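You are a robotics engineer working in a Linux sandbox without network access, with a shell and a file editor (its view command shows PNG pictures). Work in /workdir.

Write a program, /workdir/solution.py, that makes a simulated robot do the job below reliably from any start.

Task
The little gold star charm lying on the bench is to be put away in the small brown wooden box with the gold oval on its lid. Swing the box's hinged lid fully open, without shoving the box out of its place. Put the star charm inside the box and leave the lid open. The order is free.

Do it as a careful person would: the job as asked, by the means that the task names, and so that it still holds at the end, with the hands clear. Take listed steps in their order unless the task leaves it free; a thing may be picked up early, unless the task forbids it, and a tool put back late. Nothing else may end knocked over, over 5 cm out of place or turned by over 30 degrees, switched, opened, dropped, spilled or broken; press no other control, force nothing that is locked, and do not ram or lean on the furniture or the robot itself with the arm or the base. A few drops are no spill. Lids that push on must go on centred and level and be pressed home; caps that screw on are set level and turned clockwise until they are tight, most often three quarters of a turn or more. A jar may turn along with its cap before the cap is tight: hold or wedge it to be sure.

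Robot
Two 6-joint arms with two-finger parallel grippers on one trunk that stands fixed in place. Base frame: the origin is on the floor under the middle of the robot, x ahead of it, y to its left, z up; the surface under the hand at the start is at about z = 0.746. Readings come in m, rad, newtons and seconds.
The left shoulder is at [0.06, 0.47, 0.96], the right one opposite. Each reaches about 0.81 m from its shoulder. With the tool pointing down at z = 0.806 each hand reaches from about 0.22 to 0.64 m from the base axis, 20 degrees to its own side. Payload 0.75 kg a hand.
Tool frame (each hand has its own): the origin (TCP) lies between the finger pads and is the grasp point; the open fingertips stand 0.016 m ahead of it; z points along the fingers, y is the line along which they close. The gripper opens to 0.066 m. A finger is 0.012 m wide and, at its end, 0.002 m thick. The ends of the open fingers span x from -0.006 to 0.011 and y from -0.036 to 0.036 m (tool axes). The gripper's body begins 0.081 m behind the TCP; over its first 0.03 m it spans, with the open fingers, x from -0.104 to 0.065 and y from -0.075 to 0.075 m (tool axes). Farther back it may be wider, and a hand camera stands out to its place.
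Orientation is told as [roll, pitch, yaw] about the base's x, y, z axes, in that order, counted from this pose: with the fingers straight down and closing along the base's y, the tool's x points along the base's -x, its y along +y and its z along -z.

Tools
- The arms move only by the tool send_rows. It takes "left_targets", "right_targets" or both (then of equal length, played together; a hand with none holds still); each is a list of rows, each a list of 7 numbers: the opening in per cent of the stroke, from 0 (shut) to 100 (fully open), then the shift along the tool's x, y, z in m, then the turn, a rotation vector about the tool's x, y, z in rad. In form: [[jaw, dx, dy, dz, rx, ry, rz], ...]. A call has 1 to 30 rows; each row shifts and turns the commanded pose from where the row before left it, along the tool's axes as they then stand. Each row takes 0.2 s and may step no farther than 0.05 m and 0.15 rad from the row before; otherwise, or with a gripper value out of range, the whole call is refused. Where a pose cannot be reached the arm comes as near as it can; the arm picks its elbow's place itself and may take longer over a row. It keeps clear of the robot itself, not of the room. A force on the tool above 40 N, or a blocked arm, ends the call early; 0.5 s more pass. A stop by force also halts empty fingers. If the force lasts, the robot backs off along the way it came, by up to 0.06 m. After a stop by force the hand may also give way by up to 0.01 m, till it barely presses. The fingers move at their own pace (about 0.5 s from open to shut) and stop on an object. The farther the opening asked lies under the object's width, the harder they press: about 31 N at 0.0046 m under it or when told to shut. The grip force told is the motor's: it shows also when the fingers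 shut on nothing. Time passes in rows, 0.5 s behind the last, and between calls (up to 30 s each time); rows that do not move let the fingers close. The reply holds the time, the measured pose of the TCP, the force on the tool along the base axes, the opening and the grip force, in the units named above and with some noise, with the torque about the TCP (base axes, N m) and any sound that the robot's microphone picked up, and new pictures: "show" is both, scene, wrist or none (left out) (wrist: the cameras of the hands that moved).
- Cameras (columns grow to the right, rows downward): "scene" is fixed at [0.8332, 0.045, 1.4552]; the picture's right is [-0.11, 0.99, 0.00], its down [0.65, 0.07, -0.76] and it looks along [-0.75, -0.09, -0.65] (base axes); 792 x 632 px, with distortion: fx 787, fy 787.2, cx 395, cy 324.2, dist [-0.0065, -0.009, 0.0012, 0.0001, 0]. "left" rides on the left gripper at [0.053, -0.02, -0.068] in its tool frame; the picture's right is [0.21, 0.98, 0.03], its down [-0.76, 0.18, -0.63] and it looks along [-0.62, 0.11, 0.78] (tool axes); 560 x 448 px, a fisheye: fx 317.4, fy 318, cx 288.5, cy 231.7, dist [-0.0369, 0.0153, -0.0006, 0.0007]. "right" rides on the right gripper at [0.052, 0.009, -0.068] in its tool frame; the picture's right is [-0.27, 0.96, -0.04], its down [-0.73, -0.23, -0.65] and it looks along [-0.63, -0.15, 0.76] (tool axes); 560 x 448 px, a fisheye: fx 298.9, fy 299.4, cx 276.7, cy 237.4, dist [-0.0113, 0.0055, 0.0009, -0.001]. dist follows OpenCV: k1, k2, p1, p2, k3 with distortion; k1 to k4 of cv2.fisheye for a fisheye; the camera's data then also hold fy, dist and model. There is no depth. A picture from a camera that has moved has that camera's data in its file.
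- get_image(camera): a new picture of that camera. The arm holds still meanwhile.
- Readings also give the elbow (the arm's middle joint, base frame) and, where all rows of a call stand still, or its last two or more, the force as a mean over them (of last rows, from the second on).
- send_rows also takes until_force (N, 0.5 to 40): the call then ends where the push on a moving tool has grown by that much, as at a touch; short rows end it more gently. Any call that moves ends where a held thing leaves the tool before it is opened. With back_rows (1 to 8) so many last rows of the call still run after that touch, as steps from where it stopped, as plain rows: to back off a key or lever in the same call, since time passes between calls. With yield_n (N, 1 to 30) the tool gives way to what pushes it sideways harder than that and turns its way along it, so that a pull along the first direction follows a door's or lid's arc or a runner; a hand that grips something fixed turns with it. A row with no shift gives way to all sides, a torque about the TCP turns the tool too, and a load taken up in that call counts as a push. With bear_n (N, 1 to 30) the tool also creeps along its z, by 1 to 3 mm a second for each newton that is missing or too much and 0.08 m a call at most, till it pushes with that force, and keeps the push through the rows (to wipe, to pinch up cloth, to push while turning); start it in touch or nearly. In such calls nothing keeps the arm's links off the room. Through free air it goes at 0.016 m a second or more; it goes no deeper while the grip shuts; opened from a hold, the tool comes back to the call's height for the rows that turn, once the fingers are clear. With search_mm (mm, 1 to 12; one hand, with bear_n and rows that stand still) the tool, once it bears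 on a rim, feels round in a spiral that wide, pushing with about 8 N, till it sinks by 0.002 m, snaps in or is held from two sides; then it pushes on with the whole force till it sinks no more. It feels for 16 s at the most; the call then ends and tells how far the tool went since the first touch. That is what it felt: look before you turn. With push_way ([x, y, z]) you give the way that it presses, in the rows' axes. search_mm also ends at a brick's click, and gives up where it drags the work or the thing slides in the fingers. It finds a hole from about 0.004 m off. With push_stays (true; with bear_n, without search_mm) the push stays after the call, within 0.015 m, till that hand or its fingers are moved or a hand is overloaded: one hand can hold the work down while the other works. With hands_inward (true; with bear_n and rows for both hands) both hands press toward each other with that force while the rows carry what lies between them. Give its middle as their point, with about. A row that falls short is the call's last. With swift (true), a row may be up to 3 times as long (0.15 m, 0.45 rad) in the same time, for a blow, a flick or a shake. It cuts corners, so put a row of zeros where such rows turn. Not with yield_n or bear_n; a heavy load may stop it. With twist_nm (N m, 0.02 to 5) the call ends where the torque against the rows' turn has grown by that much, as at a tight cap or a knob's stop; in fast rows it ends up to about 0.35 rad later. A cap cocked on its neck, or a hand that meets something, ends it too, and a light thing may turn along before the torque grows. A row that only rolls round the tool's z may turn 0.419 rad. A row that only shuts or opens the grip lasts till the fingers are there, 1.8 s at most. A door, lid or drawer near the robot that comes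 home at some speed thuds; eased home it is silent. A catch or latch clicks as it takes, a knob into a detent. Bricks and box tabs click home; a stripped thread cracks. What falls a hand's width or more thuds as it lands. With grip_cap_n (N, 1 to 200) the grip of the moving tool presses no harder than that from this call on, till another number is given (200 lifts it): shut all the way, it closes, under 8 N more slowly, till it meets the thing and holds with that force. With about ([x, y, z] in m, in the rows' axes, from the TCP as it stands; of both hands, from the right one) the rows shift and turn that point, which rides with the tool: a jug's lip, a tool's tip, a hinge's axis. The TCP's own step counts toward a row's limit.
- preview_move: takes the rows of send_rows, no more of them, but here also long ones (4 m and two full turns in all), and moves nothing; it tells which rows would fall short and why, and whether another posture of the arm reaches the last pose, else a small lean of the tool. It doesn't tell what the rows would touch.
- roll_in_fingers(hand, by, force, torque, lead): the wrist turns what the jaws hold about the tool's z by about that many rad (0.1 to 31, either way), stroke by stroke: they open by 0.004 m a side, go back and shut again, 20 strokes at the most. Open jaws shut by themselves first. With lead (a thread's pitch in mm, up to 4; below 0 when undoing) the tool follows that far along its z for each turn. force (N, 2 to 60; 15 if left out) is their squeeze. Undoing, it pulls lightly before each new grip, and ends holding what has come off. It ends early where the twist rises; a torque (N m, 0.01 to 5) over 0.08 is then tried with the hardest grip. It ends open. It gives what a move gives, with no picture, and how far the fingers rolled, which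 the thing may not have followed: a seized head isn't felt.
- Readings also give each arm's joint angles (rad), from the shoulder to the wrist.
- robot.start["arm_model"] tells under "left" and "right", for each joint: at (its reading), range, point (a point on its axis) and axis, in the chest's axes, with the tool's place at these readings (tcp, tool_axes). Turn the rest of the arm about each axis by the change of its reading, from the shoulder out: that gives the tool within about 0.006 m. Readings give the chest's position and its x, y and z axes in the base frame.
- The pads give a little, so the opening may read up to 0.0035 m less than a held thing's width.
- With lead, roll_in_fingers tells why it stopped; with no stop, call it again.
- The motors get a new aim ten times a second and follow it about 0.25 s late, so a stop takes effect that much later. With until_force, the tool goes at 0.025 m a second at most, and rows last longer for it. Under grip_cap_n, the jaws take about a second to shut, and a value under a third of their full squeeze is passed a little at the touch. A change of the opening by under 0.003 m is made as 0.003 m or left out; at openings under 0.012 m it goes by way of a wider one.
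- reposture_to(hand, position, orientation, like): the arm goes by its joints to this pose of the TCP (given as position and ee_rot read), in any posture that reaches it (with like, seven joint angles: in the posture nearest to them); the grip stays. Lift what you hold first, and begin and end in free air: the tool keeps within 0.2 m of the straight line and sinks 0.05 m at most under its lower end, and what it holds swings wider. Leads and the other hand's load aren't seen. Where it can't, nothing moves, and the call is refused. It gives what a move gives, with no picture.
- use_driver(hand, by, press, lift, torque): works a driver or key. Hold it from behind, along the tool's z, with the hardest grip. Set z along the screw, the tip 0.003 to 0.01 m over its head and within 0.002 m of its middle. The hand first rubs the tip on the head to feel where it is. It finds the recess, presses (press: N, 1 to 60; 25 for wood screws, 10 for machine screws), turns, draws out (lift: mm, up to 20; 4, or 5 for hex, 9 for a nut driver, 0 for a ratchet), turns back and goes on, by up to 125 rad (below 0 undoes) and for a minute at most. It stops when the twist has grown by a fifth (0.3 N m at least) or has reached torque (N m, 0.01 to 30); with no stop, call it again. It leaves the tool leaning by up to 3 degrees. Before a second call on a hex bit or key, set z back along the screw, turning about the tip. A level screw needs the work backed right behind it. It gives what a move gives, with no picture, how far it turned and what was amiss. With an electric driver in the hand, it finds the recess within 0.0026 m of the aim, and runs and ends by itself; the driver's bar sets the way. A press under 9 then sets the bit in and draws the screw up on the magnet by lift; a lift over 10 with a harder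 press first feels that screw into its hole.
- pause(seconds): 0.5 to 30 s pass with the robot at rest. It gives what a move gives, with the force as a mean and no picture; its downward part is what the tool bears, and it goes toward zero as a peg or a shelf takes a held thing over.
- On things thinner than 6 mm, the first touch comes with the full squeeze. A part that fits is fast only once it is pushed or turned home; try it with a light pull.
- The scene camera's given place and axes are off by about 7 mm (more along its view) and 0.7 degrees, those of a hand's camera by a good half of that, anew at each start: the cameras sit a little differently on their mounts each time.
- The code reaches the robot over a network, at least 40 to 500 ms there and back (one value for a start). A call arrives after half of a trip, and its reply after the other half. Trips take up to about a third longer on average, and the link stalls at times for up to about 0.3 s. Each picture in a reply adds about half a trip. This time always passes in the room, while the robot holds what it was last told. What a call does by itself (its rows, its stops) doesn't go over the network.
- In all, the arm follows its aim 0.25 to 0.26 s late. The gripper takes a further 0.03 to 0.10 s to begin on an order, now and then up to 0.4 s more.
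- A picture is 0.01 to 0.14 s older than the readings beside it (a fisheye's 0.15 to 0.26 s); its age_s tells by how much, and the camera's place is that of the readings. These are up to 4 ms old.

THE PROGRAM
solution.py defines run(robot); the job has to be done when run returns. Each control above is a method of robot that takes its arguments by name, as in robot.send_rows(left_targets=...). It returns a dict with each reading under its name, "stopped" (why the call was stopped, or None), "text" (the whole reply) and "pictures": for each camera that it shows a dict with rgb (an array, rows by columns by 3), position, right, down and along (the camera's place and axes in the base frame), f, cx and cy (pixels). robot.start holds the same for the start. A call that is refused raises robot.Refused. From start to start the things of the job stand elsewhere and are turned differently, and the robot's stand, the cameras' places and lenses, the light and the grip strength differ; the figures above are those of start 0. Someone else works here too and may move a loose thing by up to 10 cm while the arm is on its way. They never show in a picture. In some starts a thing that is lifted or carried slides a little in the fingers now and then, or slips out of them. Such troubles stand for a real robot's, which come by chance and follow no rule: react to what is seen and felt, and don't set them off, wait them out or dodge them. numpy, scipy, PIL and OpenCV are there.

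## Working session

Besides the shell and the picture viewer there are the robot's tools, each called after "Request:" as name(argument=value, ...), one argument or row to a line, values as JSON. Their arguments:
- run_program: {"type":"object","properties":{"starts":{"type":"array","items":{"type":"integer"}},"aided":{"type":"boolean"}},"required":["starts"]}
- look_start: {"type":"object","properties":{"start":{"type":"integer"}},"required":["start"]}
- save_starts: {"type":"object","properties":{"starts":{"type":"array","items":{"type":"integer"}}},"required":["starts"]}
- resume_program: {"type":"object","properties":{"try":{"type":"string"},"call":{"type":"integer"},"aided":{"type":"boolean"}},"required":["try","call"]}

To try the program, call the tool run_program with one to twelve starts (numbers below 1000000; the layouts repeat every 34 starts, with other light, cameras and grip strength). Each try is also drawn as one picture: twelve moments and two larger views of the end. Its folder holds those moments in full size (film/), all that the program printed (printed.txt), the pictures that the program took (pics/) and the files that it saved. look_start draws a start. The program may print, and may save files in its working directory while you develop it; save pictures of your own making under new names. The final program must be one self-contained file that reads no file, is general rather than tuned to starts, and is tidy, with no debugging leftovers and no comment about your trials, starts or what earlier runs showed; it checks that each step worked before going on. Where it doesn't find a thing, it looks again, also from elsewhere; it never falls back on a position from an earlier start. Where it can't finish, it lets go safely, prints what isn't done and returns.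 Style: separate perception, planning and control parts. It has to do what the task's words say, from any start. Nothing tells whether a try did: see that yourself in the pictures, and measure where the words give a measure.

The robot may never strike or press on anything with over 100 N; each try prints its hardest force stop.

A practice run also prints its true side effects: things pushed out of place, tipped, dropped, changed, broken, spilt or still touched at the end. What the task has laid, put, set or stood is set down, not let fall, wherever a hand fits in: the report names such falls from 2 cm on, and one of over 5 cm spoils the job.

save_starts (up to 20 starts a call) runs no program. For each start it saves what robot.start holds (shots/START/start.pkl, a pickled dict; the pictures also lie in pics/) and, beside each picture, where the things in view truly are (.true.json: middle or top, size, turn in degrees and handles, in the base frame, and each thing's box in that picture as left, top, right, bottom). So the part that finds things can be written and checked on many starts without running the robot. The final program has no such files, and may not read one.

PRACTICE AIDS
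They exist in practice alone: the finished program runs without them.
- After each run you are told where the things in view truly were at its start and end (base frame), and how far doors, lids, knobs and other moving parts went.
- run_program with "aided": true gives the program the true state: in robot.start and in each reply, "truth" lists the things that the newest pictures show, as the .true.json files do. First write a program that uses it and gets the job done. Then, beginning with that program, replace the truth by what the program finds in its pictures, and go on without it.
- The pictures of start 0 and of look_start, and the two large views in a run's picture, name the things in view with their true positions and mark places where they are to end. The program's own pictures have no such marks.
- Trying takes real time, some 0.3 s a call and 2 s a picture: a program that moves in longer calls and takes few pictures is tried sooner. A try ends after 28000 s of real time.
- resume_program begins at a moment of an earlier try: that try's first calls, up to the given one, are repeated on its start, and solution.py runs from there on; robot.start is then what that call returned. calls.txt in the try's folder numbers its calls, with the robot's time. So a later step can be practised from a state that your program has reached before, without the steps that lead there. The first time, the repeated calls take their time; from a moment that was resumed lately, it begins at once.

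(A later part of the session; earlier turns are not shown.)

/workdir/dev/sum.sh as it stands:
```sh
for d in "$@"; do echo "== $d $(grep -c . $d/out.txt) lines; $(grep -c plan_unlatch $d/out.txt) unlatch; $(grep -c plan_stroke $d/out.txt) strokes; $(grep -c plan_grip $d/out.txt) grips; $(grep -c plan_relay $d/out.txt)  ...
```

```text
truly, at the end (base frame, m): music box lid middle [0.262, 0.206, 0.853], turned to 99.4 degrees (shut 0.0, open 100.0); star charm middle [0.28, 0.16, 0.778], turned -22.0 degrees; music box middle [0.31, 0.182, 0.778], turned 64.0 degrees; bag sealer arm middle [0.429, -0.531, 0.814], turned to -0.0 degrees (shut 0.0, open 18.0); gel brush middle [0.58, 0.464, 0.827], turned -90.0 degrees; gel brush middle [0.58, 0.491, 0.827], turned -90.0 degrees; loose nail tip middle [0.435, 0.493, 0.75], turned 1.0 degrees; nail drill switch middle [0.487, 0.31, 0.777], slid to 0.0 (shut 0.0, open 0.008); packing board middle [0.351, -0.529, 0.759], turned -89.0 degrees; loose nail tip middle [0.503, 0.462, 0.75], turned -80.0 degrees; nail drill middle [0.486, 0.307, 0.76], turned -116.0 degrees; gel brush pot middle [0.58, 0.478, 0.79], turned -90.0 degrees; bag sealer middle [0.429, -0.549, 0.773], turned -90.0 degrees; nail polish cap middle [0.606, 0.403, 0.802], turned -114.0 degrees; emery board middle [0.492, 0.557, 0.749], turned -87.0 degrees; nail polish cap middle [0.606, 0.367, 0.802], turned -87.0 degrees
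truly, parts that move: music box lid turns from 0 (shut) to 100 (open) degrees: -0 at the start, -0 to 99.4 on the way, 99.4 at the end; music box crank turns from 0 (shut) to 360 (open) degrees: 0.5 at the start, 0.5 to 5.9 on the way, 5.9 at the end; nail drill switch slides from 0 (shut) to 8 (open) mm: 0 at the start, 0 to 0 on the way, 0 at the end; brush washer key slides from 0 (shut) to 2 (open) mm: -0 at the start, -0 to -0 on the way, -0 at the end; nail drill bit turns from 0 (shut) to 360 (open) degrees: 0 at the start, 0 to 0 on the way, 0 at the end; bag sealer arm turns from 0 (shut) to 18 (open) degrees: -0 at the start, -0 to -0 on the way, -0 at the end; music box swan turns from 0 (shut) to 360 (open) degrees: 0.2 at the start, 0.2 to 6.3 on the way, 6.3 at the end; brush washer mat turns from 0 (shut) to 360 (open) degrees: -0 at the start, -0 to -0 on the way, -0 at the end
Setback: the right hand was stopped: out of reach.
Setback: the right hand was stopped: out of reach.
Setback: the right hand was stopped: out of reach.
Setback: the right hand was stopped: out of reach.
Setback: the right hand was stopped: out of reach.
Setback: the right hand was stopped: out of reach.
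Setback: the right hand was stopped: out of reach.
Setback: the right hand was stopped: out of reach.
Setback: the right hand was stopped: out of reach.
Setback: the right hand was stopped: out of reach.
Setback: the right hand was stopped: out of reach.
Setback: the right hand was stopped: out of reach.
The lid is open and the star lies in the box.

start 146: the program ran to its end; ended at 238 s after 131 calls; force stops 0; side effects: none; picture: runs/054_start146/film.png
truly, at the start (base frame, m): music box lid middle [0.368, 0.142, 0.822], turned to -0.0 degrees (shut 0.0, open 100.0); star charm middle [0.377, -0.09, 0.757], turned 3.0 degrees; music box middle [0.368, 0.142, 0.785], turned -67.0 degrees; music box crank middle [0.317, 0.102, 0.784], turned to 0.5 degrees (shut 0.0, open 360.0); gel brush middle [0.535, 0.398, 0.834], turned -89.0 degrees; nail polish cap middle [0.51, 0.323, 0.809], turned -39.0 degrees; gel brush middle [0.534, 0.425, 0.834], turned -89.0 degrees; nail drill switch middle [0.437, 0.296, 0.784], slid to 0.0 (shut 0.0, open 0.008); brush washer key middle [0.466, -0.205, 0.782], slid to -0.0 (shut 0.0, open 0.002); make-up brush middle [0.512, -0.038, 0.764], turned 2.0 degrees; nail polish cap middle [0.53, 0.234, 0.809], turned -33.0 degrees; nail drill middle [0.439, 0.292, 0.767], turned -66.0 degrees; make-up brush middle [0.532, -0.074, 0.764], turned 1.0 degrees; nail polish cap middle [0.561, 0.337, 0.809], turned -114.0 degrees; bangle middle [0.54, 0.054, 0.763], turned -89.0 degrees; make-up brush middle [0.532, -0.104, 0.764], turned 1.0 degrees
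truly, at the end (base frame, m): music box lid middle [0.42, 0.159, 0.86], turned to 99.2 degrees (shut 0.0, open 100.0); star charm middle [0.395, 0.118, 0.785], turned -43.0 degrees; music box middle [0.37, 0.14, 0.785], turned -68.0 degrees; gel brush middle [0.534, 0.425, 0.834], turned -89.0 degrees; gel brush middle [0.535, 0.398, 0.834], turned -89.0 degrees; bag sealer arm middle [0.389, -0.598, 0.82], turned to -0.0 degrees (shut 0.0, open 18.0); nail polish cap middle [0.51, 0.323, 0.809], turned -39.0 degrees; nail drill switch middle [0.437, 0.296, 0.784], slid to 0.0 (shut 0.0, open 0.008); loose nail tip middle [0.448, 0.39, 0.756], turned 36.0 degrees; emery board middle [0.445, 0.491, 0.756], turned 94.0 degrees; water jug middle [0.519, -0.353, 0.816], turned -109.0 degrees; nail polish cap middle [0.561, 0.337, 0.809], turned -114.0 degrees; loose nail tip middle [0.483, 0.38, 0.756], turned -69.0 degrees; nail drill middle [0.439, 0.292, 0.767], turned -66.0 degrees; emery board middle [0.479, 0.505, 0.756], turned -96.0 degrees; loose nail tip middle [0.502, 0.449, 0.756], turned -34.0 degrees
truly, parts that move: music box lid turns from 0 (shut) to 100 (open) degrees: -0 at the start, -0 to 99.2 on the way, 99.2 at the end; music box crank turns from 0 (shut) to 360 (open) degrees: 0.5 at the start, 0.5 to 2.6 on the way, 2.6 at the end; nail drill switch slides from 0 (shut) to 8 (open) mm: 0 at the start, 0 to 0 on the way, 0 at the end; brush washer key slides from 0 (shut) to 2 (open) mm: -0 at the start, -0 to -0 on the way, -0 at the end; bag sealer arm turns from 0 (shut) to 18 (open) degrees: -0 at the start, -0 to -0 on the way, -0 at the end; nail drill bit turns from 0 (shut) to 360 (open) degrees: 0 at the start, 0 to 0 on the way,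 0 at the end; music box swan turns from 0 (shut) to 360 (open) degrees: -0 at the start, -0.2 to -0 on the way, -0.2 at the end; brush washer mat turns from 0 (shut) to 360 (open) degrees: -0 at the start, -0 to -0 on the way, -0 at the end
Setback: the work is not where it was.
The lid is open and the star lies in the box.

start 150: the program ran to its end; ended at 304 s after 150 calls; force stops 1, the hardest at 40 N; side effects: music box tipped; music box was pushed out of place; picture: runs/054_start150/film.png
truly, at the start (base frame, m): music box lid middle [0.422, 0.0, 0.811], turned to -0.0 degrees (shut 0.0, open 100.0); star charm middle [0.314, -0.091, 0.746], turned -92.0 degrees; music box middle [0.422, 0.0, 0.774], turned 134.0 degrees; music box crank middle [0.455, 0.055, 0.773], turned to 0.5 degrees (shut 0.0, open 360.0); nail drill bit middle [0.45, 0.205, 0.754], turned to 0.0 degrees (shut 0.0, open 360.0); nail drill switch middle [0.448, 0.296, 0.773], slid to 0.0 (shut 0.0, open 0.008); bangle middle [0.526, 0.068, 0.751], turned -126.0 degrees; ring dish middle [0.536, 0.081, 0.749], turned -126.0 degrees; nail drill middle [0.448, 0.293, 0.756], turned -89.0 degrees; ring middle [0.545, 0.125, 0.75], turned -126.0 degrees; ring middle [0.576, 0.103, 0.75], turned -126.0 degrees; nail polish cap middle [0.576, 0.284, 0.798], turned -69.0 degrees; felt cleaning pad middle [0.589, 0.19, 0.756]; nail polish bottle middle [0.576, 0.284, 0.766], turned -69.0 degrees; make-up brush middle [0.584, -0.03, 0.753], turned 1.0 degrees; nail polish cap middle [0.611, 0.315, 0.798], turned -86.0 degrees
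truly, at the end (base frame, m): music box lid middle [0.324, -0.103, 0.756], turned to 91.3 degrees (shut 0.0, open 100.0); music box middle [0.386, -0.048, 0.79], turned 132.0 degrees; bag sealer arm middle [0.448, -0.586, 0.809], turned to -0.0 degrees (shut 0.0, open 18.0); packing board middle [0.37, -0.586, 0.793], turned -88.0 degrees; gel brush middle [0.583, 0.438, 0.823], turned -89.0 degrees; gel brush middle [0.583, 0.412, 0.823], turned -89.0 degrees; nail drill switch middle [0.448, 0.296, 0.773], slid to 0.0 (shut 0.0, open 0.008); water jug middle [0.575, -0.339, 0.806], turned -109.0 degrees; loose nail tip middle [0.496, 0.403, 0.745], turned 36.0 degrees; emery board middle [0.493, 0.503, 0.745], turned -86.0 degrees; nail drill middle [0.448, 0.293, 0.756], turned -89.0 degrees; bag sealer middle [0.448, -0.604, 0.769], turned -89.0 degrees; gel brush pot middle [0.583, 0.425, 0.786], turned -89.0 degrees; loose nail tip middle [0.532, 0.394, 0.745], turned -69.0 degrees; emery board middle [0.527, 0.519, 0.745], turned -96.0 degrees; loose nail tip middle [0.55, 0.462, 0.745], turned -34.0 degrees
truly, parts that move: music box lid turns from 0 (shut) to 100 (open) degrees: -0 at the start, -0 to 100 on the way, 91.3 at the end; music box crank turns from 0 (shut) to 360 (open) degrees: 0.5 at the start, -6.3 to 6.7 on the way, -6.3 at the end; nail drill bit turns from 0 (shut) to 360 (open) degrees: 0 at the start, 0 to 0 on the way, 0 at the end; nail drill switch slides from 0 (shut) to 8 (open) mm: 0 at the start, 0 to 0 on the way, 0 at the end; brush washer key slides from 0 (shut) to 2 (open) mm: -0 at the start, -0 to -0 on the way, -0 at the end; brush washer mat turns from 0 (shut) to 360 (open) degrees: -0 at the start, -0 to -0 on the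 way, -0 at the end; bag sealer arm turns from 0 (shut) to 18 (open) degrees: -0 at the start, -0 to -0 on the way, -0 at the end; ultrasonic cleaner key slides from 0 (shut) to 2 (open) mm: -0 at the start, -0 to -0 on the way, -0 at the end
Setback: the star is not in sight.
The lid is open and the star lies in the box.

start 151: the program ran to its end; ended at 293 s after 161 calls; force stops 0; side effects: none; picture: runs/054_start151/film.png
truly, at the start (base frame, m): music box lid middle [0.402, -0.022, 0.827], turned to -0.0 degrees (shut 0.0, open 100.0); star charm middle [0.338, -0.234, 0.762], turned 143.0 degrees; music box middle [0.402, -0.022, 0.79], turned 7.0 degrees; music box crank middle [0.426, -0.082, 0.789], turned to 0.5 degrees (shut 0.0, open 360.0); nail drill bit middle [0.386, 0.26, 0.771], turned to 0.0 degrees (shut 0.0, open 360.0); bangle middle [0.561, 0.105, 0.768], turned -93.0 degrees; ring middle [0.547, 0.164, 0.767], turned -93.0 degrees; ring dish middle [0.562, 0.122, 0.766], turned -93.0 degrees; nail drill switch middle [0.444, 0.331, 0.789], slid to 0.0 (shut 0.0, open 0.008); ring middle [0.582, 0.162, 0.767], turned -93.0 degrees; brush washer key middle [0.485, -0.165, 0.787], slid to -0.0 (shut 0.0, open 0.002); nail drill middle [0.442, 0.328, 0.772], turned -130.0 degrees; make-up brush middle [0.575, 0.017, 0.769], turned 3.0 degrees; felt cleaning pad middle [0.575, 0.237, 0.773]; make-up brush middle [0.577, -0.013, 0.769], turned 3.0 degrees; brush washer mat middle [0.547, -0.137, 0.793], turned to -0.0 degrees (shut 0.0, open 360.0)
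truly, at the end (base frame, m): music box lid middle [0.4, 0.033, 0.865], turned to 97.3 degrees (shut 0.0, open 100.0); star charm middle [0.443, 0.004, 0.79], turned -12.0 degrees; music box middle [0.407, -0.018, 0.79], turned 8.0 degrees; bag sealer arm middle [0.452, -0.542, 0.826], turned to -0.0 degrees (shut 0.0, open 18.0); packing board middle [0.373, -0.543, 0.771], turned -87.0 degrees; nail drill middle [0.442, 0.328, 0.772], turned -130.0 degrees; bag sealer middle [0.453, -0.56, 0.785], turned -87.0 degrees; nail drill bit middle [0.386, 0.26, 0.771], turned to 0.0 degrees (shut 0.0, open 360.0); water jug middle [0.549, -0.292, 0.822], turned -75.0 degrees; tin of wax middle [0.632, -0.441, 0.776], turned -87.0 degrees; tin of wax middle [0.629, -0.366, 0.776], turned -87.0 degrees; lash comb middle [0.585, -0.598, 0.766], turned -87.0 degrees; brush washer key middle [0.485, -0.165, 0.787], slid to -0.0 (shut 0.0, open 0.002); pouch of nails middle [0.33, -0.715, 0.764], turned -87.0 degrees; felt cleaning pad middle [0.575, 0.237, 0.773]; cuticle pusher middle [0.614, -0.597, 0.767], turned -87.0 degrees
truly, parts that move: music box lid turns from 0 (shut) to 100 (open) degrees: -0 at the start, -0 to 97.3 on the way, 97.3 at the end; music box crank turns from 0 (shut) to 360 (open) degrees: 0.5 at the start, 0.5 to 3.4 on the way, 3.4 at the end; nail drill bit turns from 0 (shut) to 360 (open) degrees: 0 at the start, 0 to 0 on the way, 0 at the end; nail drill switch slides from 0 (shut) to 8 (open) mm: 0 at the start, 0 to 0 on the way, 0 at the end; brush washer key slides from 0 (shut) to 2 (open) mm: -0 at the start, -0 to -0 on the way, -0 at the end; brush washer mat turns from 0 (shut) to 360 (open) degrees: -0 at the start, -0 to -0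 on the way, -0 at the end; bag sealer arm turns from 0 (shut) to 18 (open) degrees: -0 at the start, -0 to -0 on the way, -0 at the end; ultrasonic cleaner key slides from 0 (shut) to 2 (open) mm: -0 at the start, -0 to -0 on the way, -0 at the end
Setback: the work is not where it was.
The lid is open and the star lies in the box.

start 153: the program ran to its end; ended at 294 s after 160 calls; force stops 0; side effects: none; picture: runs/054_start153/film.png
truly, at the start (base frame, m): music box lid middle [0.311, 0.096, 0.816], turned to -0.0 degrees (shut 0.0, open 100.0); star charm middle [0.322, -0.056, 0.751], turned 149.0 degrees; music box middle [0.311, 0.096, 0.779], turned 52.0 degrees; brush washer key middle [0.444, -0.182, 0.776], slid to -0.0 (shut 0.0, open 0.002); music box crank middle [0.37, 0.071, 0.778], turned to 0.5 degrees (shut 0.0, open 360.0); brush washer mat middle [0.512, -0.177, 0.781], turned to -0.0 degrees (shut 0.0, open 360.0); brush washer middle [0.498, -0.178, 0.786], turned -86.0 degrees; make-up brush middle [0.468, -0.01, 0.758], turned 10.0 degrees; nail drill switch middle [0.394, 0.271, 0.777], slid to 0.0 (shut 0.0, open 0.008); make-up brush middle [0.504, -0.077, 0.758], turned 4.0 degrees; nail polish cap middle [0.479, 0.3, 0.803], turned -52.0 degrees; make-up brush middle [0.502, -0.047, 0.758], turned 4.0 degrees; nail drill middle [0.395, 0.267, 0.76], turned -67.0 degrees; gel brush middle [0.478, 0.424, 0.827], turned -86.0 degrees; nail polish cap middle [0.51, 0.328, 0.803], turned -83.0 degrees; nail drill bit middle [0.43, 0.186, 0.759], turned to 0.0 degrees (shut 0.0, open 360.0)
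truly, at the end (base frame, m): music box lid middle [0.271, 0.134, 0.853], turned to 99.6 degrees (shut 0.0, open 100.0); star charm middle [0.32, 0.141, 0.779], turned 66.0 degrees; music box middle [0.313, 0.101, 0.779], turned 52.0 degrees; gel brush middle [0.476, 0.451, 0.827], turned -86.0 degrees; gel brush middle [0.478, 0.424, 0.827], turned -86.0 degrees; bag sealer arm middle [0.391, -0.579, 0.814], turned to -0.0 degrees (shut 0.0, open 18.0); gel brush pot middle [0.477, 0.437, 0.79], turned -86.0 degrees; nail polish cap middle [0.507, 0.364, 0.803], turned -110.0 degrees; nail polish cap middle [0.479, 0.3, 0.803], turned -52.0 degrees; nail polish cap middle [0.51, 0.328, 0.803], turned -83.0 degrees; loose nail tip middle [0.391, 0.411, 0.75], turned 39.0 degrees; loose nail tip middle [0.427, 0.403, 0.75], turned -66.0 degrees; water jug middle [0.506, -0.326, 0.81], turned -106.0 degrees; loose nail tip middle [0.442, 0.473, 0.75], turned -31.0 degrees; emery board middle [0.383, 0.51, 0.75], turned -83.0 degrees; emery board middle [0.416, 0.528, 0.75], turned -93.0 degrees
truly, parts that move: music box lid turns from 0 (shut) to 100 (open) degrees: -0 at the start, -0 to 99.6 on the way, 99.6 at the end; brush washer key slides from 0 (shut) to 2 (open) mm: -0 at the start, -0 to -0 on the way, -0 at the end; music box crank turns from 0 (shut) to 360 (open) degrees: 0.5 at the start, 0.4 to 3.4 on the way, 3.4 at the end; brush washer mat turns from 0 (shut) to 360 (open) degrees: -0 at the start, -0 to -0 on the way, -0 at the end; nail drill switch slides from 0 (shut) to 8 (open) mm: 0 at the start, 0 to 0 on the way, 0 at the end; nail drill bit turns from 0 (shut) to 360 (open) degrees: 0 at the start, 0 to 0 on the way, 0 at the end; bag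 sealer arm turns from 0 (shut) to 18 (open) degrees: -0 at the start, -0 to -0 on the way, -0 at the end; music box swan turns from 0 (shut) to 360 (open) degrees: -0.1 at the start, -0.2 to -0.1 on the way, -0.2 at the end
Setback: the work is not where it was.
The lid is open and the star lies in the box.

start 155: the program ran to its end; ended at 219 s after 119 calls; force stops 0; side effects: none; picture: runs/054_start155/film.png
truly, at the start (base frame, m): music box lid middle [0.307, 0.155, 0.819], turned to -0.0 degrees (shut 0.0, open 100.0); star charm middle [0.266, 0.054, 0.755], turned 93.0 degrees; music box middle [0.307, 0.155, 0.783], turned -166.0 degrees; gel brush middle [0.571, 0.469, 0.831], turned -90.0 degrees; gel brush middle [0.571, 0.496, 0.831], turned -90.0 degrees; nail drill switch middle [0.443, 0.357, 0.781], slid to 0.0 (shut 0.0, open 0.008); music box crank middle [0.275, 0.211, 0.781], turned to 0.5 degrees (shut 0.0, open 360.0); loose nail tip middle [0.448, 0.476, 0.754], turned 47.0 degrees; nail drill middle [0.446, 0.354, 0.764], turned -45.0 degrees; gel brush pot middle [0.571, 0.483, 0.794], turned -90.0 degrees; nail polish cap middle [0.596, 0.408, 0.807], turned -115.0 degrees; loose nail tip middle [0.519, 0.453, 0.754], turned -70.0 degrees; emery board middle [0.483, 0.563, 0.754], turned -87.0 degrees; nail polish cap middle [0.596, 0.372, 0.807], turned -88.0 degrees; brush washer key middle [0.493, -0.132, 0.779], slid to -0.0 (shut 0.0, open 0.002); loose nail tip middle [0.539, 0.521, 0.754], turned -35.0 degrees
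truly, at the end (base frame, m): 
truly, parts that move: music box lid turns from 0 (shut) to 100 (open) degrees: -0 at the start, -0 to 99.7 on the way, 99.7 at the end; nail drill switch slides from 0 (shut) to 8 (open) mm: 0 at the start, 0 to 0 on the way, 0 at the end; music box crank turns from 0 (shut) to 360 (open) degrees: 0.5 at the start, 0.5 to 7.7 on the way, 7.7 at the end; brush washer key slides from 0 (shut) to 2 (open) mm: -0 at the start, -0 to -0 on the way, -0 at the end; nail drill bit turns from 0 (shut) to 360 (open) degrees: 0 at the start, 0 to 0 on the way, 0 at the end; music box swan turns from 0 (shut) to 360 (open) degrees: 11.6 at the start, 11.6 to 11.6 on the way, 11.6 at the end; bag sealer arm turns from 0 (shut) to 18 (open) degrees: -0 at the start, -0 to -0 on the way, -0 at the end
Setback: no hand reaches the star.
Setback: no hand reaches the star.
Setback: no hand reaches the star.
Setback: no hand reaches the star.
Not done: the star is not in the box.

start 161: the program ran to its end; ended at 270 s after 143 calls; force stops 0; side effects: none; picture: runs/054_start161/film.png
truly, at the start (base frame, m): music box lid middle [0.415, 0.096, 0.812], turned to -0.0 degrees (shut 0.0, open 100.0); star charm middle [0.371, -0.12, 0.748], turned 132.0 degrees; music box middle [0.414, 0.096, 0.776], turned 83.0 degrees; nail drill switch middle [0.542, 0.228, 0.774], slid to 0.0 (shut 0.0, open 0.008); nail drill middle [0.544, 0.225, 0.757], turned -65.0 degrees; nail polish cap middle [0.642, 0.261, 0.8], turned -46.0 degrees; nail drill bit middle [0.581, 0.145, 0.756], turned to 0.0 degrees (shut 0.0, open 360.0); loose nail tip middle [0.575, 0.342, 0.747], turned 35.0 degrees; nail polish cap middle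 [0.645, 0.183, 0.8], turned -62.0 degrees; gel brush middle [0.662, 0.349, 0.824], turned -90.0 degrees; gel brush middle [0.662, 0.376, 0.824], turned -90.0 degrees; nail polish bottle middle [0.642, 0.261, 0.768], turned -46.0 degrees; nail polish bottle middle [0.645, 0.183, 0.768], turned -62.0 degrees; nail polish cap middle [0.687, 0.287, 0.8], turned -114.0 degrees; emery board middle [0.574, 0.442, 0.747], turned -87.0 degrees; gel brush pot middle [0.662, 0.362, 0.787], turned -90.0 degrees
truly, at the end (base frame, m): music box lid middle [0.359, 0.102, 0.85], turned to 98.8 degrees (shut 0.0, open 100.0); star charm middle [0.394, 0.129, 0.776], turned -85.0 degrees; music box middle [0.412, 0.098, 0.776], turned 86.0 degrees; bag sealer arm middle [0.503, -0.645, 0.811], turned to -0.0 degrees (shut 0.0, open 18.0); packing board middle [0.425, -0.643, 0.756], turned -90.0 degrees; emery board middle [0.574, 0.442, 0.747], turned -87.0 degrees; water jug middle [0.636, -0.401, 0.807], turned -110.0 degrees; loose nail tip middle [0.575, 0.342, 0.747], turned 35.0 degrees; nail drill switch middle [0.542, 0.228, 0.774], slid to 0.0 (shut 0.0, open 0.008); emery board middle [0.608, 0.458, 0.747], turned 83.0 degrees; nail drill middle [0.544, 0.225, 0.757], turned -65.0 degrees; loose nail tip middle [0.61, 0.332, 0.747], turned -70.0 degrees; brush washer key middle [0.585, -0.253, 0.772], slid to -0.0 (shut 0.0, open 0.002); loose nail tip middle [0.63, 0.4, 0.747], turned -35.0 degrees; gel brush pot middle [0.662, 0.362, 0.787], turned -90.0 degrees; bag sealer middle [0.503, -0.663, 0.77], turned -90.0 degrees
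truly, parts that move: music box lid turns from 0 (shut) to 100 (open) degrees: -0 at the start, -0 to 98.8 on the way, 98.8 at the end; nail drill switch slides from 0 (shut) to 8 (open) mm: 0 at the start, 0 to 0 on the way, 0 at the end; nail drill bit turns from 0 (shut) to 360 (open) degrees: 0 at the start, 0 to 0 on the way, 0 at the end; bag sealer arm turns from 0 (shut) to 18 (open) degrees: -0 at the start, -0 to -0 on the way, -0 at the end; brush washer key slides from 0 (shut) to 2 (open) mm: -0 at the start, -0 to -0 on the way, -0 at the end; music box crank turns from 0 (shut) to 360 (open) degrees: 0.5 at the start, 0.5 to 6 on the way, 6 at the end; brush washer mat turns from 0 (shut) to 360 (open) degrees: -0 at the start, -0 to -0 on the way, -0 at the end; music box swan turns from 0 (shut) to 360 (open) degrees: -0.1 at the start, -0.3 to 5.8 on the way, 5.8 at the end
The lid is open and the star lies in the box.

start 162: the program ran to its end; ended at 162 s after 82 calls; force stops 0; side effects: none; picture: runs/054_start162/film.png
truly, at the start (base frame, m): music box lid middle [0.345, 0.172, 0.832], turned to 11.2 degrees (shut 0.0, open 100.0); star charm middle [0.292, -0.198, 0.759], turned 5.0 degrees; music box middle [0.344, 0.172, 0.787], turned -56.0 degrees; music box crank middle [0.302, 0.123, 0.786], turned to 0.5 degrees (shut 0.0, open 360.0); brush washer key middle [0.516, -0.196, 0.784], slid to -0.0 (shut 0.0, open 0.002); nail drill switch middle [0.524, 0.274, 0.786], slid to 0.0 (shut 0.0, open 0.008); nail drill middle [0.525, 0.271, 0.769], turned -71.0 degrees; nail polish cap middle [0.584, 0.316, 0.811], turned -44.0 degrees; brush washer mat middle [0.584, -0.195, 0.789], turned to -0.0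 degrees (shut 0.0, open 360.0); make-up brush middle [0.583, -0.065, 0.766], turned 0.0 degrees; brush washer middle [0.57, -0.195, 0.794], turned -90.0 degrees; make-up brush middle [0.583, -0.035, 0.766], turned 0.0 degrees; gel brush middle [0.59, 0.406, 0.836], turned -90.0 degrees; make-up brush middle [0.583, -0.095, 0.766], turned 0.0 degrees; bangle middle [0.592, 0.061, 0.764], turned -90.0 degrees; nail drill bit middle [0.553, 0.187, 0.767], turned to 0.0 degrees (shut 0.0, open 360.0)
truly, at the end (base frame, m): music box lid middle [0.387, 0.2, 0.862], turned to 99.9 degrees (shut 0.0, open 100.0); music box middle [0.342, 0.172, 0.787], turned -58.0 degrees; bag sealer arm middle [0.437, -0.588, 0.822], turned to -0.0 degrees (shut 0.0, open 18.0); gel brush middle [0.589, 0.433, 0.836], turned -90.0 degrees; gel brush middle [0.59, 0.406, 0.836], turned -90.0 degrees; loose nail tip middle [0.47, 0.417, 0.758], turned 77.0 degrees; packing board middle [0.359, -0.587, 0.768], turned -89.0 degrees; water jug middle [0.569, -0.344, 0.819], turned -110.0 degrees; gel brush pot middle [0.589, 0.42, 0.799], turned -90.0 degrees; bag sealer middle [0.438, -0.606, 0.782], turned -90.0 degrees; loose nail tip middle [0.538, 0.389, 0.758], turned -70.0 degrees; emery board middle [0.535, 0.514, 0.758], turned -97.0 degrees; nail polish cap middle [0.584, 0.316, 0.811], turned -44.0 degrees; loose nail tip middle [0.557, 0.458, 0.758], turned -35.0 degrees; nail drill switch middle [0.524, 0.274, 0.786], slid to 0.0 (shut 0.0, open 0.008); nail drill middle [0.525, 0.271, 0.769], turned -71.0 degrees
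truly, parts that move: music box lid turns from 0 (shut) to 100 (open) degrees: 11.2 at the start, 11.1 to 99.9 on the way, 99.9 at the end; music box crank turns from 0 (shut) to 360 (open) degrees: 0.5 at the start, 0.5 to 0.8 on the way, 0.8 at the end; brush washer key slides from 0 (shut) to 2 (open) mm: -0 at the start, -0 to -0 on the way, -0 at the end; nail drill switch slides from 0 (shut) to 8 (open) mm: 0 at the start, 0 to 0 on the way, 0 at the end; brush washer mat turns from 0 (shut) to 360 (open) degrees: -0 at the start, -0 to -0 on the way, -0 at the end; nail drill bit turns from 0 (shut) to 360 (open) degrees: 0 at the start, 0 to 0 on the way, 0 at the end; bag sealer arm turns from 0 (shut) to 18 (open) degrees: -0 at the start, -0 to -0 on the way, -0 at the end; music box swan turns from 0 (shut) to 360 (open) degrees: 0 at the start, -0.2 to 0 on the way, -0.1 at the end
The lid is open and the star lies in the box.

start 159: the program ran to its end; ended at 375 s after 176 calls; force stops 0; side effects: none; picture: runs/054_start159/film.png
truly, at the start (base frame, m): music box lid middle [0.274, 0.056, 0.817], turned to -0.0 degrees (shut 0.0, open 100.0); star charm middle [0.412, -0.101, 0.752], turned 4.0 degrees; music box middle [0.274, 0.056, 0.78], turned -178.0 degrees; music box crank middle [0.255, 0.117, 0.779], turned to 0.5 degrees (shut 0.0, open 360.0); brush washer key middle [0.457, -0.165, 0.777], slid to -0.0 (shut 0.0, open 0.002); brush washer mat middle [0.517, -0.135, 0.783], turned to -0.0 degrees (shut 0.0, open 360.0); brush washer middle [0.505, -0.141, 0.788], turned -63.0 degrees; make-up brush middle [0.481, 0.022, 0.759], turned 8.0 degrees; water jug middle [0.527, -0.29, 0.812], turned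 -107.0 degrees; make-up brush middle [0.532, -0.011, 0.759], turned 3.0 degrees; nail drill bit middle [0.448, 0.192, 0.76], turned to 0.0 degrees (shut 0.0, open 360.0); make-up brush middle [0.545, -0.052, 0.759], turned -11.0 degrees; nail drill switch middle [0.458, 0.284, 0.779], slid to 0.0 (shut 0.0, open 0.008); bangle middle [0.536, 0.116, 0.758], turned -87.0 degrees; nail drill middle [0.458, 0.28, 0.762], turned -96.0 degrees; ring middle [0.517, 0.177, 0.756], turned -87.0 degrees
truly, at the end (base frame, m): music box lid middle [0.271, -0.003, 0.855], turned to 99.2 degrees (shut 0.0, open 100.0); star charm middle [0.227, 0.08, 0.788], turned 2.0 degrees; music box middle [0.27, 0.05, 0.78], turned -179.0 degrees; bag sealer arm middle [0.405, -0.539, 0.816], turned to -0.0 degrees (shut 0.0, open 18.0); gel brush middle [0.521, 0.461, 0.829], turned -87.0 degrees; gel brush middle [0.52, 0.488, 0.829], turned -87.0 degrees; gel brush pot middle [0.52, 0.474, 0.792], turned -87.0 degrees; packing board middle [0.327, -0.54, 0.761], turned -87.0 degrees; bag sealer middle [0.406, -0.557, 0.775], turned -88.0 degrees; loose nail tip middle [0.47, 0.442, 0.751], turned -67.0 degrees; nail polish cap middle [0.55, 0.364, 0.804], turned -85.0 degrees; water jug middle [0.527, -0.29, 0.812], turned -107.0 degrees; nail drill switch middle [0.458, 0.284, 0.779], slid to 0.0 (shut 0.0, open 0.008); nail drill middle [0.458, 0.28, 0.762], turned -96.0 degrees; nail polish cap middle [0.557, 0.295, 0.804], turned -20.0 degrees; nail polish bottle middle [0.55, 0.364, 0.773], turned -85.0 degrees
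truly, parts that move: music box lid turns from 0 (shut) to 100 (open) degrees: -0 at the start, -0 to 99.2 on the way, 99.2 at the end; music box crank turns from 0 (shut) to 360 (open) degrees: 0.5 at the start, 0.5 to 3.7 on the way, 3.7 at the end; brush washer key slides from 0 (shut) to 2 (open) mm: -0 at the start, -0 to -0 on the way, -0 at the end; brush washer mat turns from 0 (shut) to 360 (open) degrees: -0 at the start, -0 to -0 on the way, -0 at the end; nail drill bit turns from 0 (shut) to 360 (open) degrees: 0 at the start, 0 to 0 on the way, 0 at the end; nail drill switch slides from 0 (shut) to 8 (open) mm: 0 at the start, 0 to 0 on the way, 0 at the end; bag sealer arm turns from 0 (shut) to 18 (open) degrees: -0 at the start, -0 to -0 on the way, -0 at the end; tweezers' sprung leg turns from 0 (shut) to 6 (open) degrees: -0 at the start, -0 to -0 on the way, -0 at the end
Setback: the right hand was stopped: out of reach.
Setback: the box is not in sight.
Setback: the star has slipped out.
The lid is open and the star lies in the box.
```

```bash
cd /workdir; tail -22 runs/054_start150/out.txt | cut -c1-200; bash dev/sum.sh runs/054_start162
```

```text
124 r glide<carry_lid<swing_lid at [391.6 -46.  900.8] miss [-0.4 -0.4  0.2] w 15.8 F [12. 16. -4.]  lid 100.0 box [0.426, -0.002, 0.774] 136.0 t0 star [0.314, -0.091, 0.746] t0
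125 r set_jaws<swing_lid<open_lid at [391.1 -45.5 903. ]  w 35.8 F [ 7. 13. -4.]  lid 100.0 box [0.426, -0.002, 0.774] 136.0 t0 star [0.314, -0.091, 0.746] t0
126 r glide<swing_lid<open_lid at [378.2 -60.9 941.6] miss [ 0.8 -0.8  3.9] w 35.8 F [10. 13. -3.]  lid 100.0 box [0.426, -0.002, 0.774] 136.0 t0 star [0.314, -0.091, 0.746] t0
   sight 127 right 0.84 [-1.3 -1.3 -0.2] [ 0.2 -0.4  1.5] lid 99.5 box [431.1  -4.8 747.4] 47.0  lid 100.0 box [0.426, -0.002, 0.774] 136.0 t0 star [0.314, -0.091, 0.746] t0
   k locate_star 130 [325.3 -96.7 750.4] 1.20 
   k plan_grip 130 Grip(hand='left', corner=2, lean=np.float64(-0.6000000000000001), opening=0.044) 
131 r travel<travel<park at [ 370.4 -438.8 1041.4] miss [0.4 1.2 1.5] w 35.8 F [15.  1.  3.]  lid 100.0 box [0.426, -0.002, 0.774] 136.0 t0 star [0.314, -0.091, 0.746] t0
132 l travel<travel<home_in at [278.3 -94.1 819.7] miss [ 0.1  0.6 -4.3] w 43.9 F [-4. 29.  3.]  lid 91.3 box [0.386, -0.048, 0.79] 132.0 t81 star [0.313, -0.092, 0.746] t1
133 l limber<home_in<pick_star at [287.2 -94.2 829.3] miss [-0.4  1.6 -7.9] w 43.9 F [-2.  7. -7.]  lid 91.3 box [0.386, -0.048, 0.79] 132.0 t81 star [0.313, -0.092, 0.746] t1
134 l limber<home_in<pick_star at [279.8 -97.6 833.6] miss [-0.5  0.3 -2.2] w 43.9 F [ 1.  4. -9.]  lid 91.3 box [0.386, -0.048, 0.79] 132.0 t81 star [0.313, -0.092, 0.746] t1
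135 l limber<home_in<pick_star at [279.6 -96.1 823.5] miss [1.6 0.2 0.5] w 43.9 F [ 2. -8.  4.]  lid 91.3 box [0.386, -0.048, 0.79] 132.0 t81 star [0.313, -0.092, 0.746] t1
136 l limber<home_in<pick_star at [279.  -93.8 817.1] miss [ 0.7  0.2 -2.4] w 43.9 F [  4. -35.  -6.]  lid 91.3 box [0.386, -0.048, 0.79] 132.0 t81 star [0.313, -0.092, 0.746] t1
   k refind_star 137 None 
   !! Setback 137 the star is not in sight
138 l glide<recover at [249.7 -94.5 858.3] miss [-0.2 -0.1  0.6] w 43.9 F [ 2. -0. -9.]  lid 91.3 box [0.386, -0.048, 0.79] 132.0 t81 star [0.313, -0.092, 0.746] t1
142 l travel<travel<park at [ 367.5  441.3 1046.3] miss [-2.6  1.2  5.9] w 43.9 F [15. -3.  8.]  lid 91.3 box [0.386, -0.048, 0.79] 132.0 t81
147 r travel<travel<view_from_above at [412.2 -16.9 921.3] miss [-0.1 -1.1 -3.9] w 65.8 F [-10. -14.  -1.]  lid 91.3 box [0.386, -0.048, 0.79] 132.0 t81
   sight 148 right 0.54 [-38.5 -53.3  -7.8] [-0.  -0.  -4.4] lid 99.7 box [390.3 -60.4 747.1] 42.6  lid 91.3 box [0.386, -0.048, 0.79] 132.0 t81
   k star_in_box 148 True 
   k locate_star 148 None cpu3
150 r travel<travel<park at [ 369.1 -442.3 1041.2] miss [-0.8 -2.4  1.4] w 65.8 F [14.  2.  3.]  lid 91.3 box [0.386, -0.048, 0.79] 132.0 t81
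cpu 16.8
== runs/054_start162 82 lines; 0 unlatch; 2 strokes; 1 grips; 0 relays; maxtilt  t0 star
lid 99.9 box [0.342, 0.172, 0.787] -58.0 t0 star [0.374, 0.158, 0.787] t0
```

View /workdir/runs/054_start150/film.png

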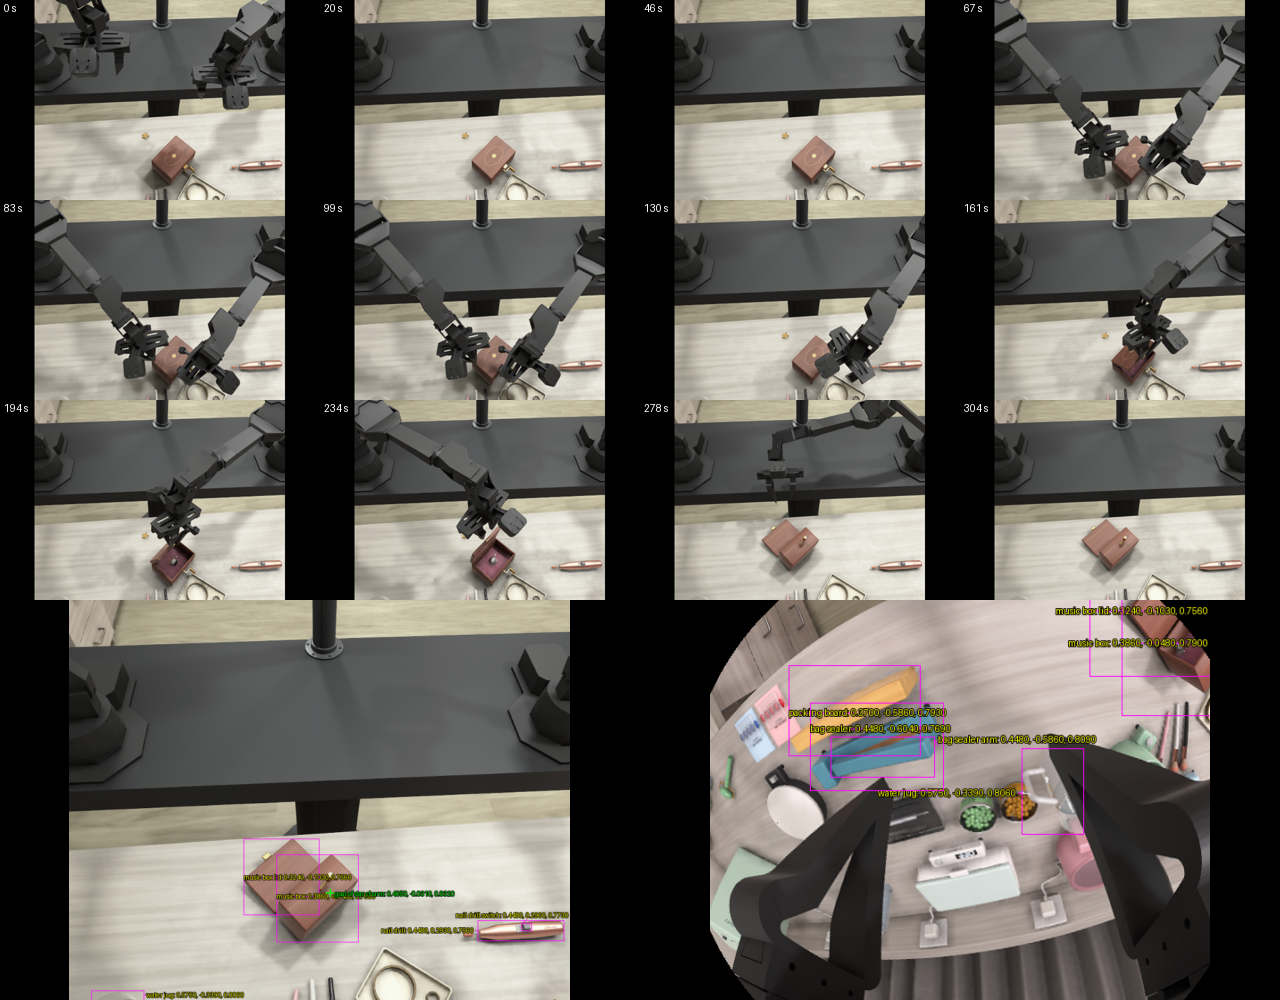

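```bash
cd /workdir; cat src/20_kin.py src/22_starplan.py
```

```text
# ================================================================== planning
# A hand's pose is that of its fingertips: the tool's axes, set midway between the fingers' ends.

TIP_IN_TOOL = Pose(FINGERTIP, np.eye(3))
STROKE = 0.066
FORCE_LIMIT = 40  # the reading at which the robot ends a move
STRETCHED = 0.8  # the elbow's bend below which mere friction reads like a large force
HAND_PARTS = [([-0.038, -0.077, -0.125], [0.038, 0.077, -0.079]),  # the fingers' rail
              ([-0.107, -0.023, -0.145], [-0.030, 0.023, -0.084]),  # the housing on its back
              ([-0.035, -0.035, -0.230], [0.035, 0.035, -0.125])]   # the wrist
LINK_RADIUS = 0.04


def tool_axes(camera_side, pointing):
    """Tool axes whose z points this way and whose x, the camera's side, is nearest to that way."""
    z = unit(pointing)
    y = unit(np.cross(z, camera_side))
    return np.column_stack([np.cross(y, z), y, z])


def backed_off(pose, distance):
    return pose.shifted(-distance * pose.axes[:, 2])


def between(a, b, step=0.02, angle_step=0.1):
    """Poses along the straight way from a to b, without a."""
    way = a.step_to(b)
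    count = int(max(np.linalg.norm(way[:3]) / step, np.linalg.norm(way[3:]) / angle_step)) + 1
    return [a.nudged(way * k / count) for k in range(1, count + 1)]


def skin(low, high, spacing=0.02):
    """Points on the faces of a cuboid."""
    grid = np.array(list(itertools.product(*(np.linspace(a, b, int((b - a) / spacing) + 2)
                                             for a, b in zip(low, high)))))
    return grid[(np.isclose(grid, low) | np.isclose(grid, high)).any(1)]


class ArmModel:
    """An arm's kinematics and shape, and how far each joint truly stands from where it is read.

    Joints: the waist's heading, the upper arm's lean, the elbow's bend, the wrist's roll, pitch and roll.
    """

    def __init__(self, start, hand, camera):
        told = start["arm_model"][hand]
        shoulder, elbow, wrist = np.array(told["point"])[[1, 3, 5]]
        self.hand = hand
        self.shoulder = np.array(start["chest position"]) + shoulder
        self.upper, self.fore = np.linalg.norm(elbow - shoulder), np.linalg.norm(wrist - elbow)
        self.wrist_to_tip = FINGERTIP + UP * np.linalg.norm(told["tcp"] - wrist)
        self.most_pitch, self.most_roll = np.array(told["range"])[5:, 1]
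        self.zeros = np.zeros(6)
        self.eye = camera - FINGERTIP
        self.parts = HAND_PARTS + [([0.03, camera[1] - 0.018, -0.11], camera + [0.015, 0.018, 0.013])]
        self.bulk = np.vstack([skin(*part) for part in self.parts]) - FINGERTIP
        self.finger = np.vstack([finger_section(0, 1, back) for back in np.arange(0, 0.096, 0.005)]) - FINGERTIP

    def elbow(self, joints):
        return self.shoulder + self.upper * (np.sin(joints[1]) * heading(joints[0]) + np.cos(joints[1]) * UP)

    def forward(self, joints):
        forearm = Rotation.from_euler("ZY", [joints[0], joints[1] + joints[2]]).as_matrix()
        axes = forearm @ Rotation.from_euler("ZYZ", joints[3:]).as_matrix()
        return Pose(self.elbow(joints) + self.fore * forearm[:, 2] + axes @ self.wrist_to_tip, axes)

    def inverse(self, pose):
        """Beyond reach, the elbow's bend comes out as zero."""
        x, y, z = pose.to_world(-self.wrist_to_tip) - self.shoulder
        a, b = self.upper, self.fore
        bend = np.arccos(np.clip((x * x + y * y + z * z - a * a - b * b) / (2 * a * b), -1, 1))
        lean = np.arctan2(np.hypot(x, y), z) - np.arctan2(b * np.sin(bend), a + b * np.cos(bend))
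        waist = np.arctan2(y, x)
        wrist = Rotation.from_euler("ZY", [waist, lean + bend]).as_matrix().T @ pose.axes
        return np.array([waist, lean, bend, np.arctan2(wrist[1, 2], wrist[0, 2]),
                         np.arccos(np.clip(wrist[2, 2], -1, 1)), np.arctan2(wrist[2, 1], -wrist[2, 0])])

    def pose_at(self, joints):
        """The true pose at these readings of the joints."""
        return self.forward(joints + self.zeros)

    def joints_for(self, pose):
        return self.inverse(pose) - self.zeros

    def slopes(self, joints):
        """How the hand shifts (rows 0 to 2) and turns (rows 3 to 5) with each joint."""
        here = self.pose_at(joints)
        return np.column_stack([here.step_to(self.pose_at(joints + step)) for step in 1e-4 * np.eye(6)]) / 1e-4

    def leeway(self, joints):
        """How far (rad) the arm is from being stretched, from a straight wrist and from its stops."""
        _, _, bend, twist, pitch, roll = joints
        return np.array([bend - 0.15, 2.6 - bend, 1.9 - abs(twist), pitch - 0.15,
                         self.most_pitch - pitch, self.most_roll - abs(roll)])

    def strain(self, pose):
        """A cost that grows as the leeway shrinks; inf where too little is left for corrections."""
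        leeway = self.leeway(self.joints_for(pose))
        if leeway.min() < 0.17:
            return np.inf
        return float(((0.25 / leeway) ** 2).sum() + 20 * max(0, 0.7 - leeway[0]) ** 2)

    def hand_points(self, width):
        finger = self.finger + [0, width / 2, 0]
        return np.vstack([finger, finger * [1, -1, 1], self.bulk])

    def clearance(self, pose, width, obstacles):
        """The least room around the arm, less what a point is uncertain by so far from the fingertips."""
        local = self.hand_points(width)
        links = np.linspace(pose.to_world(-self.wrist_to_tip), self.elbow(self.inverse(pose)), 12)
        points = np.vstack([pose.to_world(local), links])
        margins = np.r_[0.09 * (np.linalg.norm(local[:, [0, 2]], axis=1) - 0.035),
                        np.full(len(links), LINK_RADIUS + 0.02)]
        return float(min((obstacle.distance(points) - margins).min() for obstacle in obstacles))

    def blocks(self, pose, width):
        """The arm as an obstacle to the other one."""
        tool = pose @ TIP_IN_TOOL.inverse()
        blocks = [Block(tool, *map(np.array, part)) for part in self.parts]
        for back in (0.0, 0.032, 0.064):
            corners = np.vstack([finger_section(width, side, back + k) for side in (-1, 1) for k in (0, 0.032)])
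            blocks.append(Block(tool, corners.min(0), corners.max(0)))
        elbow = self.elbow(self.inverse(pose))
        for end in (self.shoulder, pose.to_world(-self.wrist_to_tip)):
            frame = Pose(elbow, tool_axes(UP + level(elbow - end), end - elbow))
            blocks.append(Block(frame, np.full(3, -LINK_RADIUS), LINK_RADIUS + UP * np.linalg.norm(end - elbow)))
        return blocks


# ---- the star

STAR_OPENINGS = (0.044, 0.034)
STAR_WIDTH = 0.0245
STAR_HOVER, BOX_HOVER = 0.09, 0.075
CARRY_HEIGHT = 0.11


@dataclass(frozen=True)
class Grip:
    """One finger on a point of the star, the other in the notch across from it, both down on the bench."""
    hand: str
    corner: int  # of the star's outline, toward which the tool's y points
    lean: float  # about the line between the fingers
    opening: float

    def pose(self, star):
        yaw = star.yaw + self.corner * POINT_TO_POINT / 2
        axes = turn(yaw * UP) @ tool_axes([0, 1, 0], -UP) @ turn([0, self.lean, 0])
        lowest_edge, toward_point = 0.005 * np.tanh(2.5 * axes[2, 0]), 0.002 * (-1) ** self.corner
        return Pose(star.middle - STAR_HEIGHT / 2 * UP + axes @ [lowest_edge, toward_point, 0], axes)

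    def star_in_hand(self):
        return self.pose(Star(np.zeros(3), 0.0)).inverse()

    def way_up(self, star):
        clear = backed_off(self.pose(star), STAR_HOVER)
        return [clear, clear.shifted((star.middle[2] + CARRY_HEIGHT - clear.origin[2]) * UP)]

    def likeness(self, other):
        """1 for the same grip, 0 for a quite different one."""
        return max(0.0, 1 - abs(self.lean - other.lean)) * (self.hand == other.hand and self.corner == other.corner)

    def effort(self, model, star):
        strain = model.strain(self.pose(star))
        if np.isinf(strain):
            return strain
        strain = max(strain, *map(model.strain, self.way_up(star)))
        return strain + 2.5 * self.lean ** 2 + 80 * (STAR_OPENINGS[0] - self.opening)

    def risk(self, model, star, box, pictures):
        """A cost for coming near the box, its crank or the platform, or where other things may stand."""
        pose = self.pose(star)
        solid = [PLATFORM, *box.blocks().values(), *(Block(box.pose, *part) for part in CRANK)]
        room = min(model.clearance(p, self.opening, solid) for p in [pose, *self.way_up(star)])
        points = pose.to_world(model.hand_points(self.opening))
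        low = points[points[:, 2] < star.middle[2] + 0.1]
        in_sweep = Block(box.pose, *CRANK_SWEEP).distance(low).min() < 0.004
        doubt = 0.3 * lowness(model, pose, box) + 10 * unproven(pictures, low)
        return crowding(room - 0.003, 0.02) + 2 * in_sweep + doubt


def best_grip(model, star, box, pictures, failed=()):
    """This hand's best grip on the star, rather unlike those that have failed, and its cost."""
    grips = [Grip(model.hand, *how) for how in itertools.product(range(10), np.linspace(-0.9, 0.9, 13), STAR_OPENINGS)]
    return cheapest(grips, lambda grip: grip.effort(model, star) + sum(map(grip.likeness, failed)) ** 2,
                    lambda grip: grip.risk(model, star, box, pictures))


def plan_grip(models, star, box, pictures, failed, relay_cost):
    """The best grip on the star, counting what it then takes to get it into the box."""
    direct = {hand: plan_release(model, box, None)[1] for hand, model in models.items()}
    grips = {hand: best_grip(model, star, box, pictures, failed) for hand, model in models.items()}
    hand, _ = cheapest(HANDS, lambda hand: grips[hand][1],
                       lambda hand: min(direct[hand], relay_cost + direct[other_hand(hand)]))
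    return hand and grips[hand][0]


def plan_relay(models, grip, box, pictures):
    """Where to lay the held star so that the other hand can take it."""
    giver, taker = models[grip.hand], models[other_hand(grip.hand)]

    def as_laid(spot):
        return min((Star(spot, yaw) for yaw in np.arange(12) * np.pi / 6),
                   key=lambda star: grip.effort(giver, star) + crowding(room(grip.pose(star)), 0.05))

    def room(pose):
        return min(o.distance(pose.to_world(giver.bulk[::7])).min() for o in obstacles_with(box)[1:]) - 0.01

    def rough_cost(star):
        outward = unit(level(star.middle - taker.shoulder))
        taking = min(taker.strain(Pose(star.middle, tool_axes(-outward, lean * outward - UP))) + 2.5 * lean ** 2
                     for lean in (0, 0.3, 0.6))
        around = star.middle + np.vstack([star_outline(), 3 * star_outline()])
        return grip.effort(giver, star) + taking + 15 * unproven(pictures, around)

    def risks(star):
        risk = grip.risk(giver, star, box, pictures)
        return risk if np.isinf(risk) else risk + 0.5 * best_grip(taker, star, box, pictures)[1]

    spots = plane_grid([0.25, -0.21], [0.425, 0.21], box.pose.origin[2] + STAR_HEIGHT / 2, 0.035).reshape(-1, 3)
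    return cheapest(map(as_laid, spots), rough_cost, risks)[0]


def inner_obstacles(box):
    """The walls, the figure and the lid, in the box's frame."""
    low, high = BODY
    walls = [Block(WORLD, *corners) for gap in np.diag(high - low - WALL)[:2]
             for corners in ((low, high - gap), (low + gap, high))]
    blocks = Box(WORLD, box.angle).blocks()
    return walls + [Block(WORLD, *FIGURE), blocks["lid"], blocks["tab"]]


def plan_release(model, box, held):
    """The hand's pose, in the box's frame, that brings the star nearest to the floor beside the figure, and its cost.

    The jaws stand across the box and lean away from the lid. held is the star's pose in the hand, if known.
    """
    obstacles = inner_obstacles(box)
    star = (held or WORLD).to_world(np.vstack([star_outline() + side * STAR_HEIGHT / 2 * UP for side in (-1, 1)]))
    hand = model.hand_points(STAR_WIDTH + 0.003)
    points = np.vstack([hand[hand[:, 2] > -0.135], star])
    margins = 0.015 * np.linalg.norm(points, axis=1)
    spots = np.array(list(itertools.product(np.linspace(-0.018, -0.003, 4), (0.029, 0.033, 0.036),
                                            FLOOR + np.linspace(0.008, 0.017, 4))))
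    best_spots = {}

    def pose_of(option, spot):
        end, forward, sideways, roll = option
        return Pose(spot * [1, end, 1], tool_axes(heading(roll), [-forward, sideways, -1]))

    def effort(option):
        pose = box.pose @ pose_of(option, spots.mean(0))
        return max(model.strain(pose), model.strain(backed_off(pose, BOX_HOVER)))

    def tightness(option):
        placed = pose_of(option, np.zeros(3)).to_world(points) + spots[:, None] * [1, option[0], 1]
        near = np.min([obstacle.distance(placed.mean(0)) for obstacle in obstacles], axis=0) < 0.02
        clearances = np.min([(o.distance(placed[:, near]) - margins[near]).min(1) for o in obstacles], axis=0)
        gaps = placed[..., 2].min(1) - FLOOR
        costs = [crowding(clearance, 0.007) + max(130 * gap, -600 * gap) for clearance, gap in zip(clearances, gaps)]
        best_spots[option] = spots[np.argmin(costs)]
        return min(costs)

    rolls = [side * np.pi / 2 + more for side in (-1, 1) for more in np.linspace(-0.5, 0.5, 5)]
    options = itertools.product((-1, 1), (0.22, 0.32, 0.42, 0.52), np.linspace(-0.6, 0.6, 9), rolls)
    best, cost = cheapest(options, effort, tightness)
    return best and pose_of(best, best_spots[best]), cost
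```

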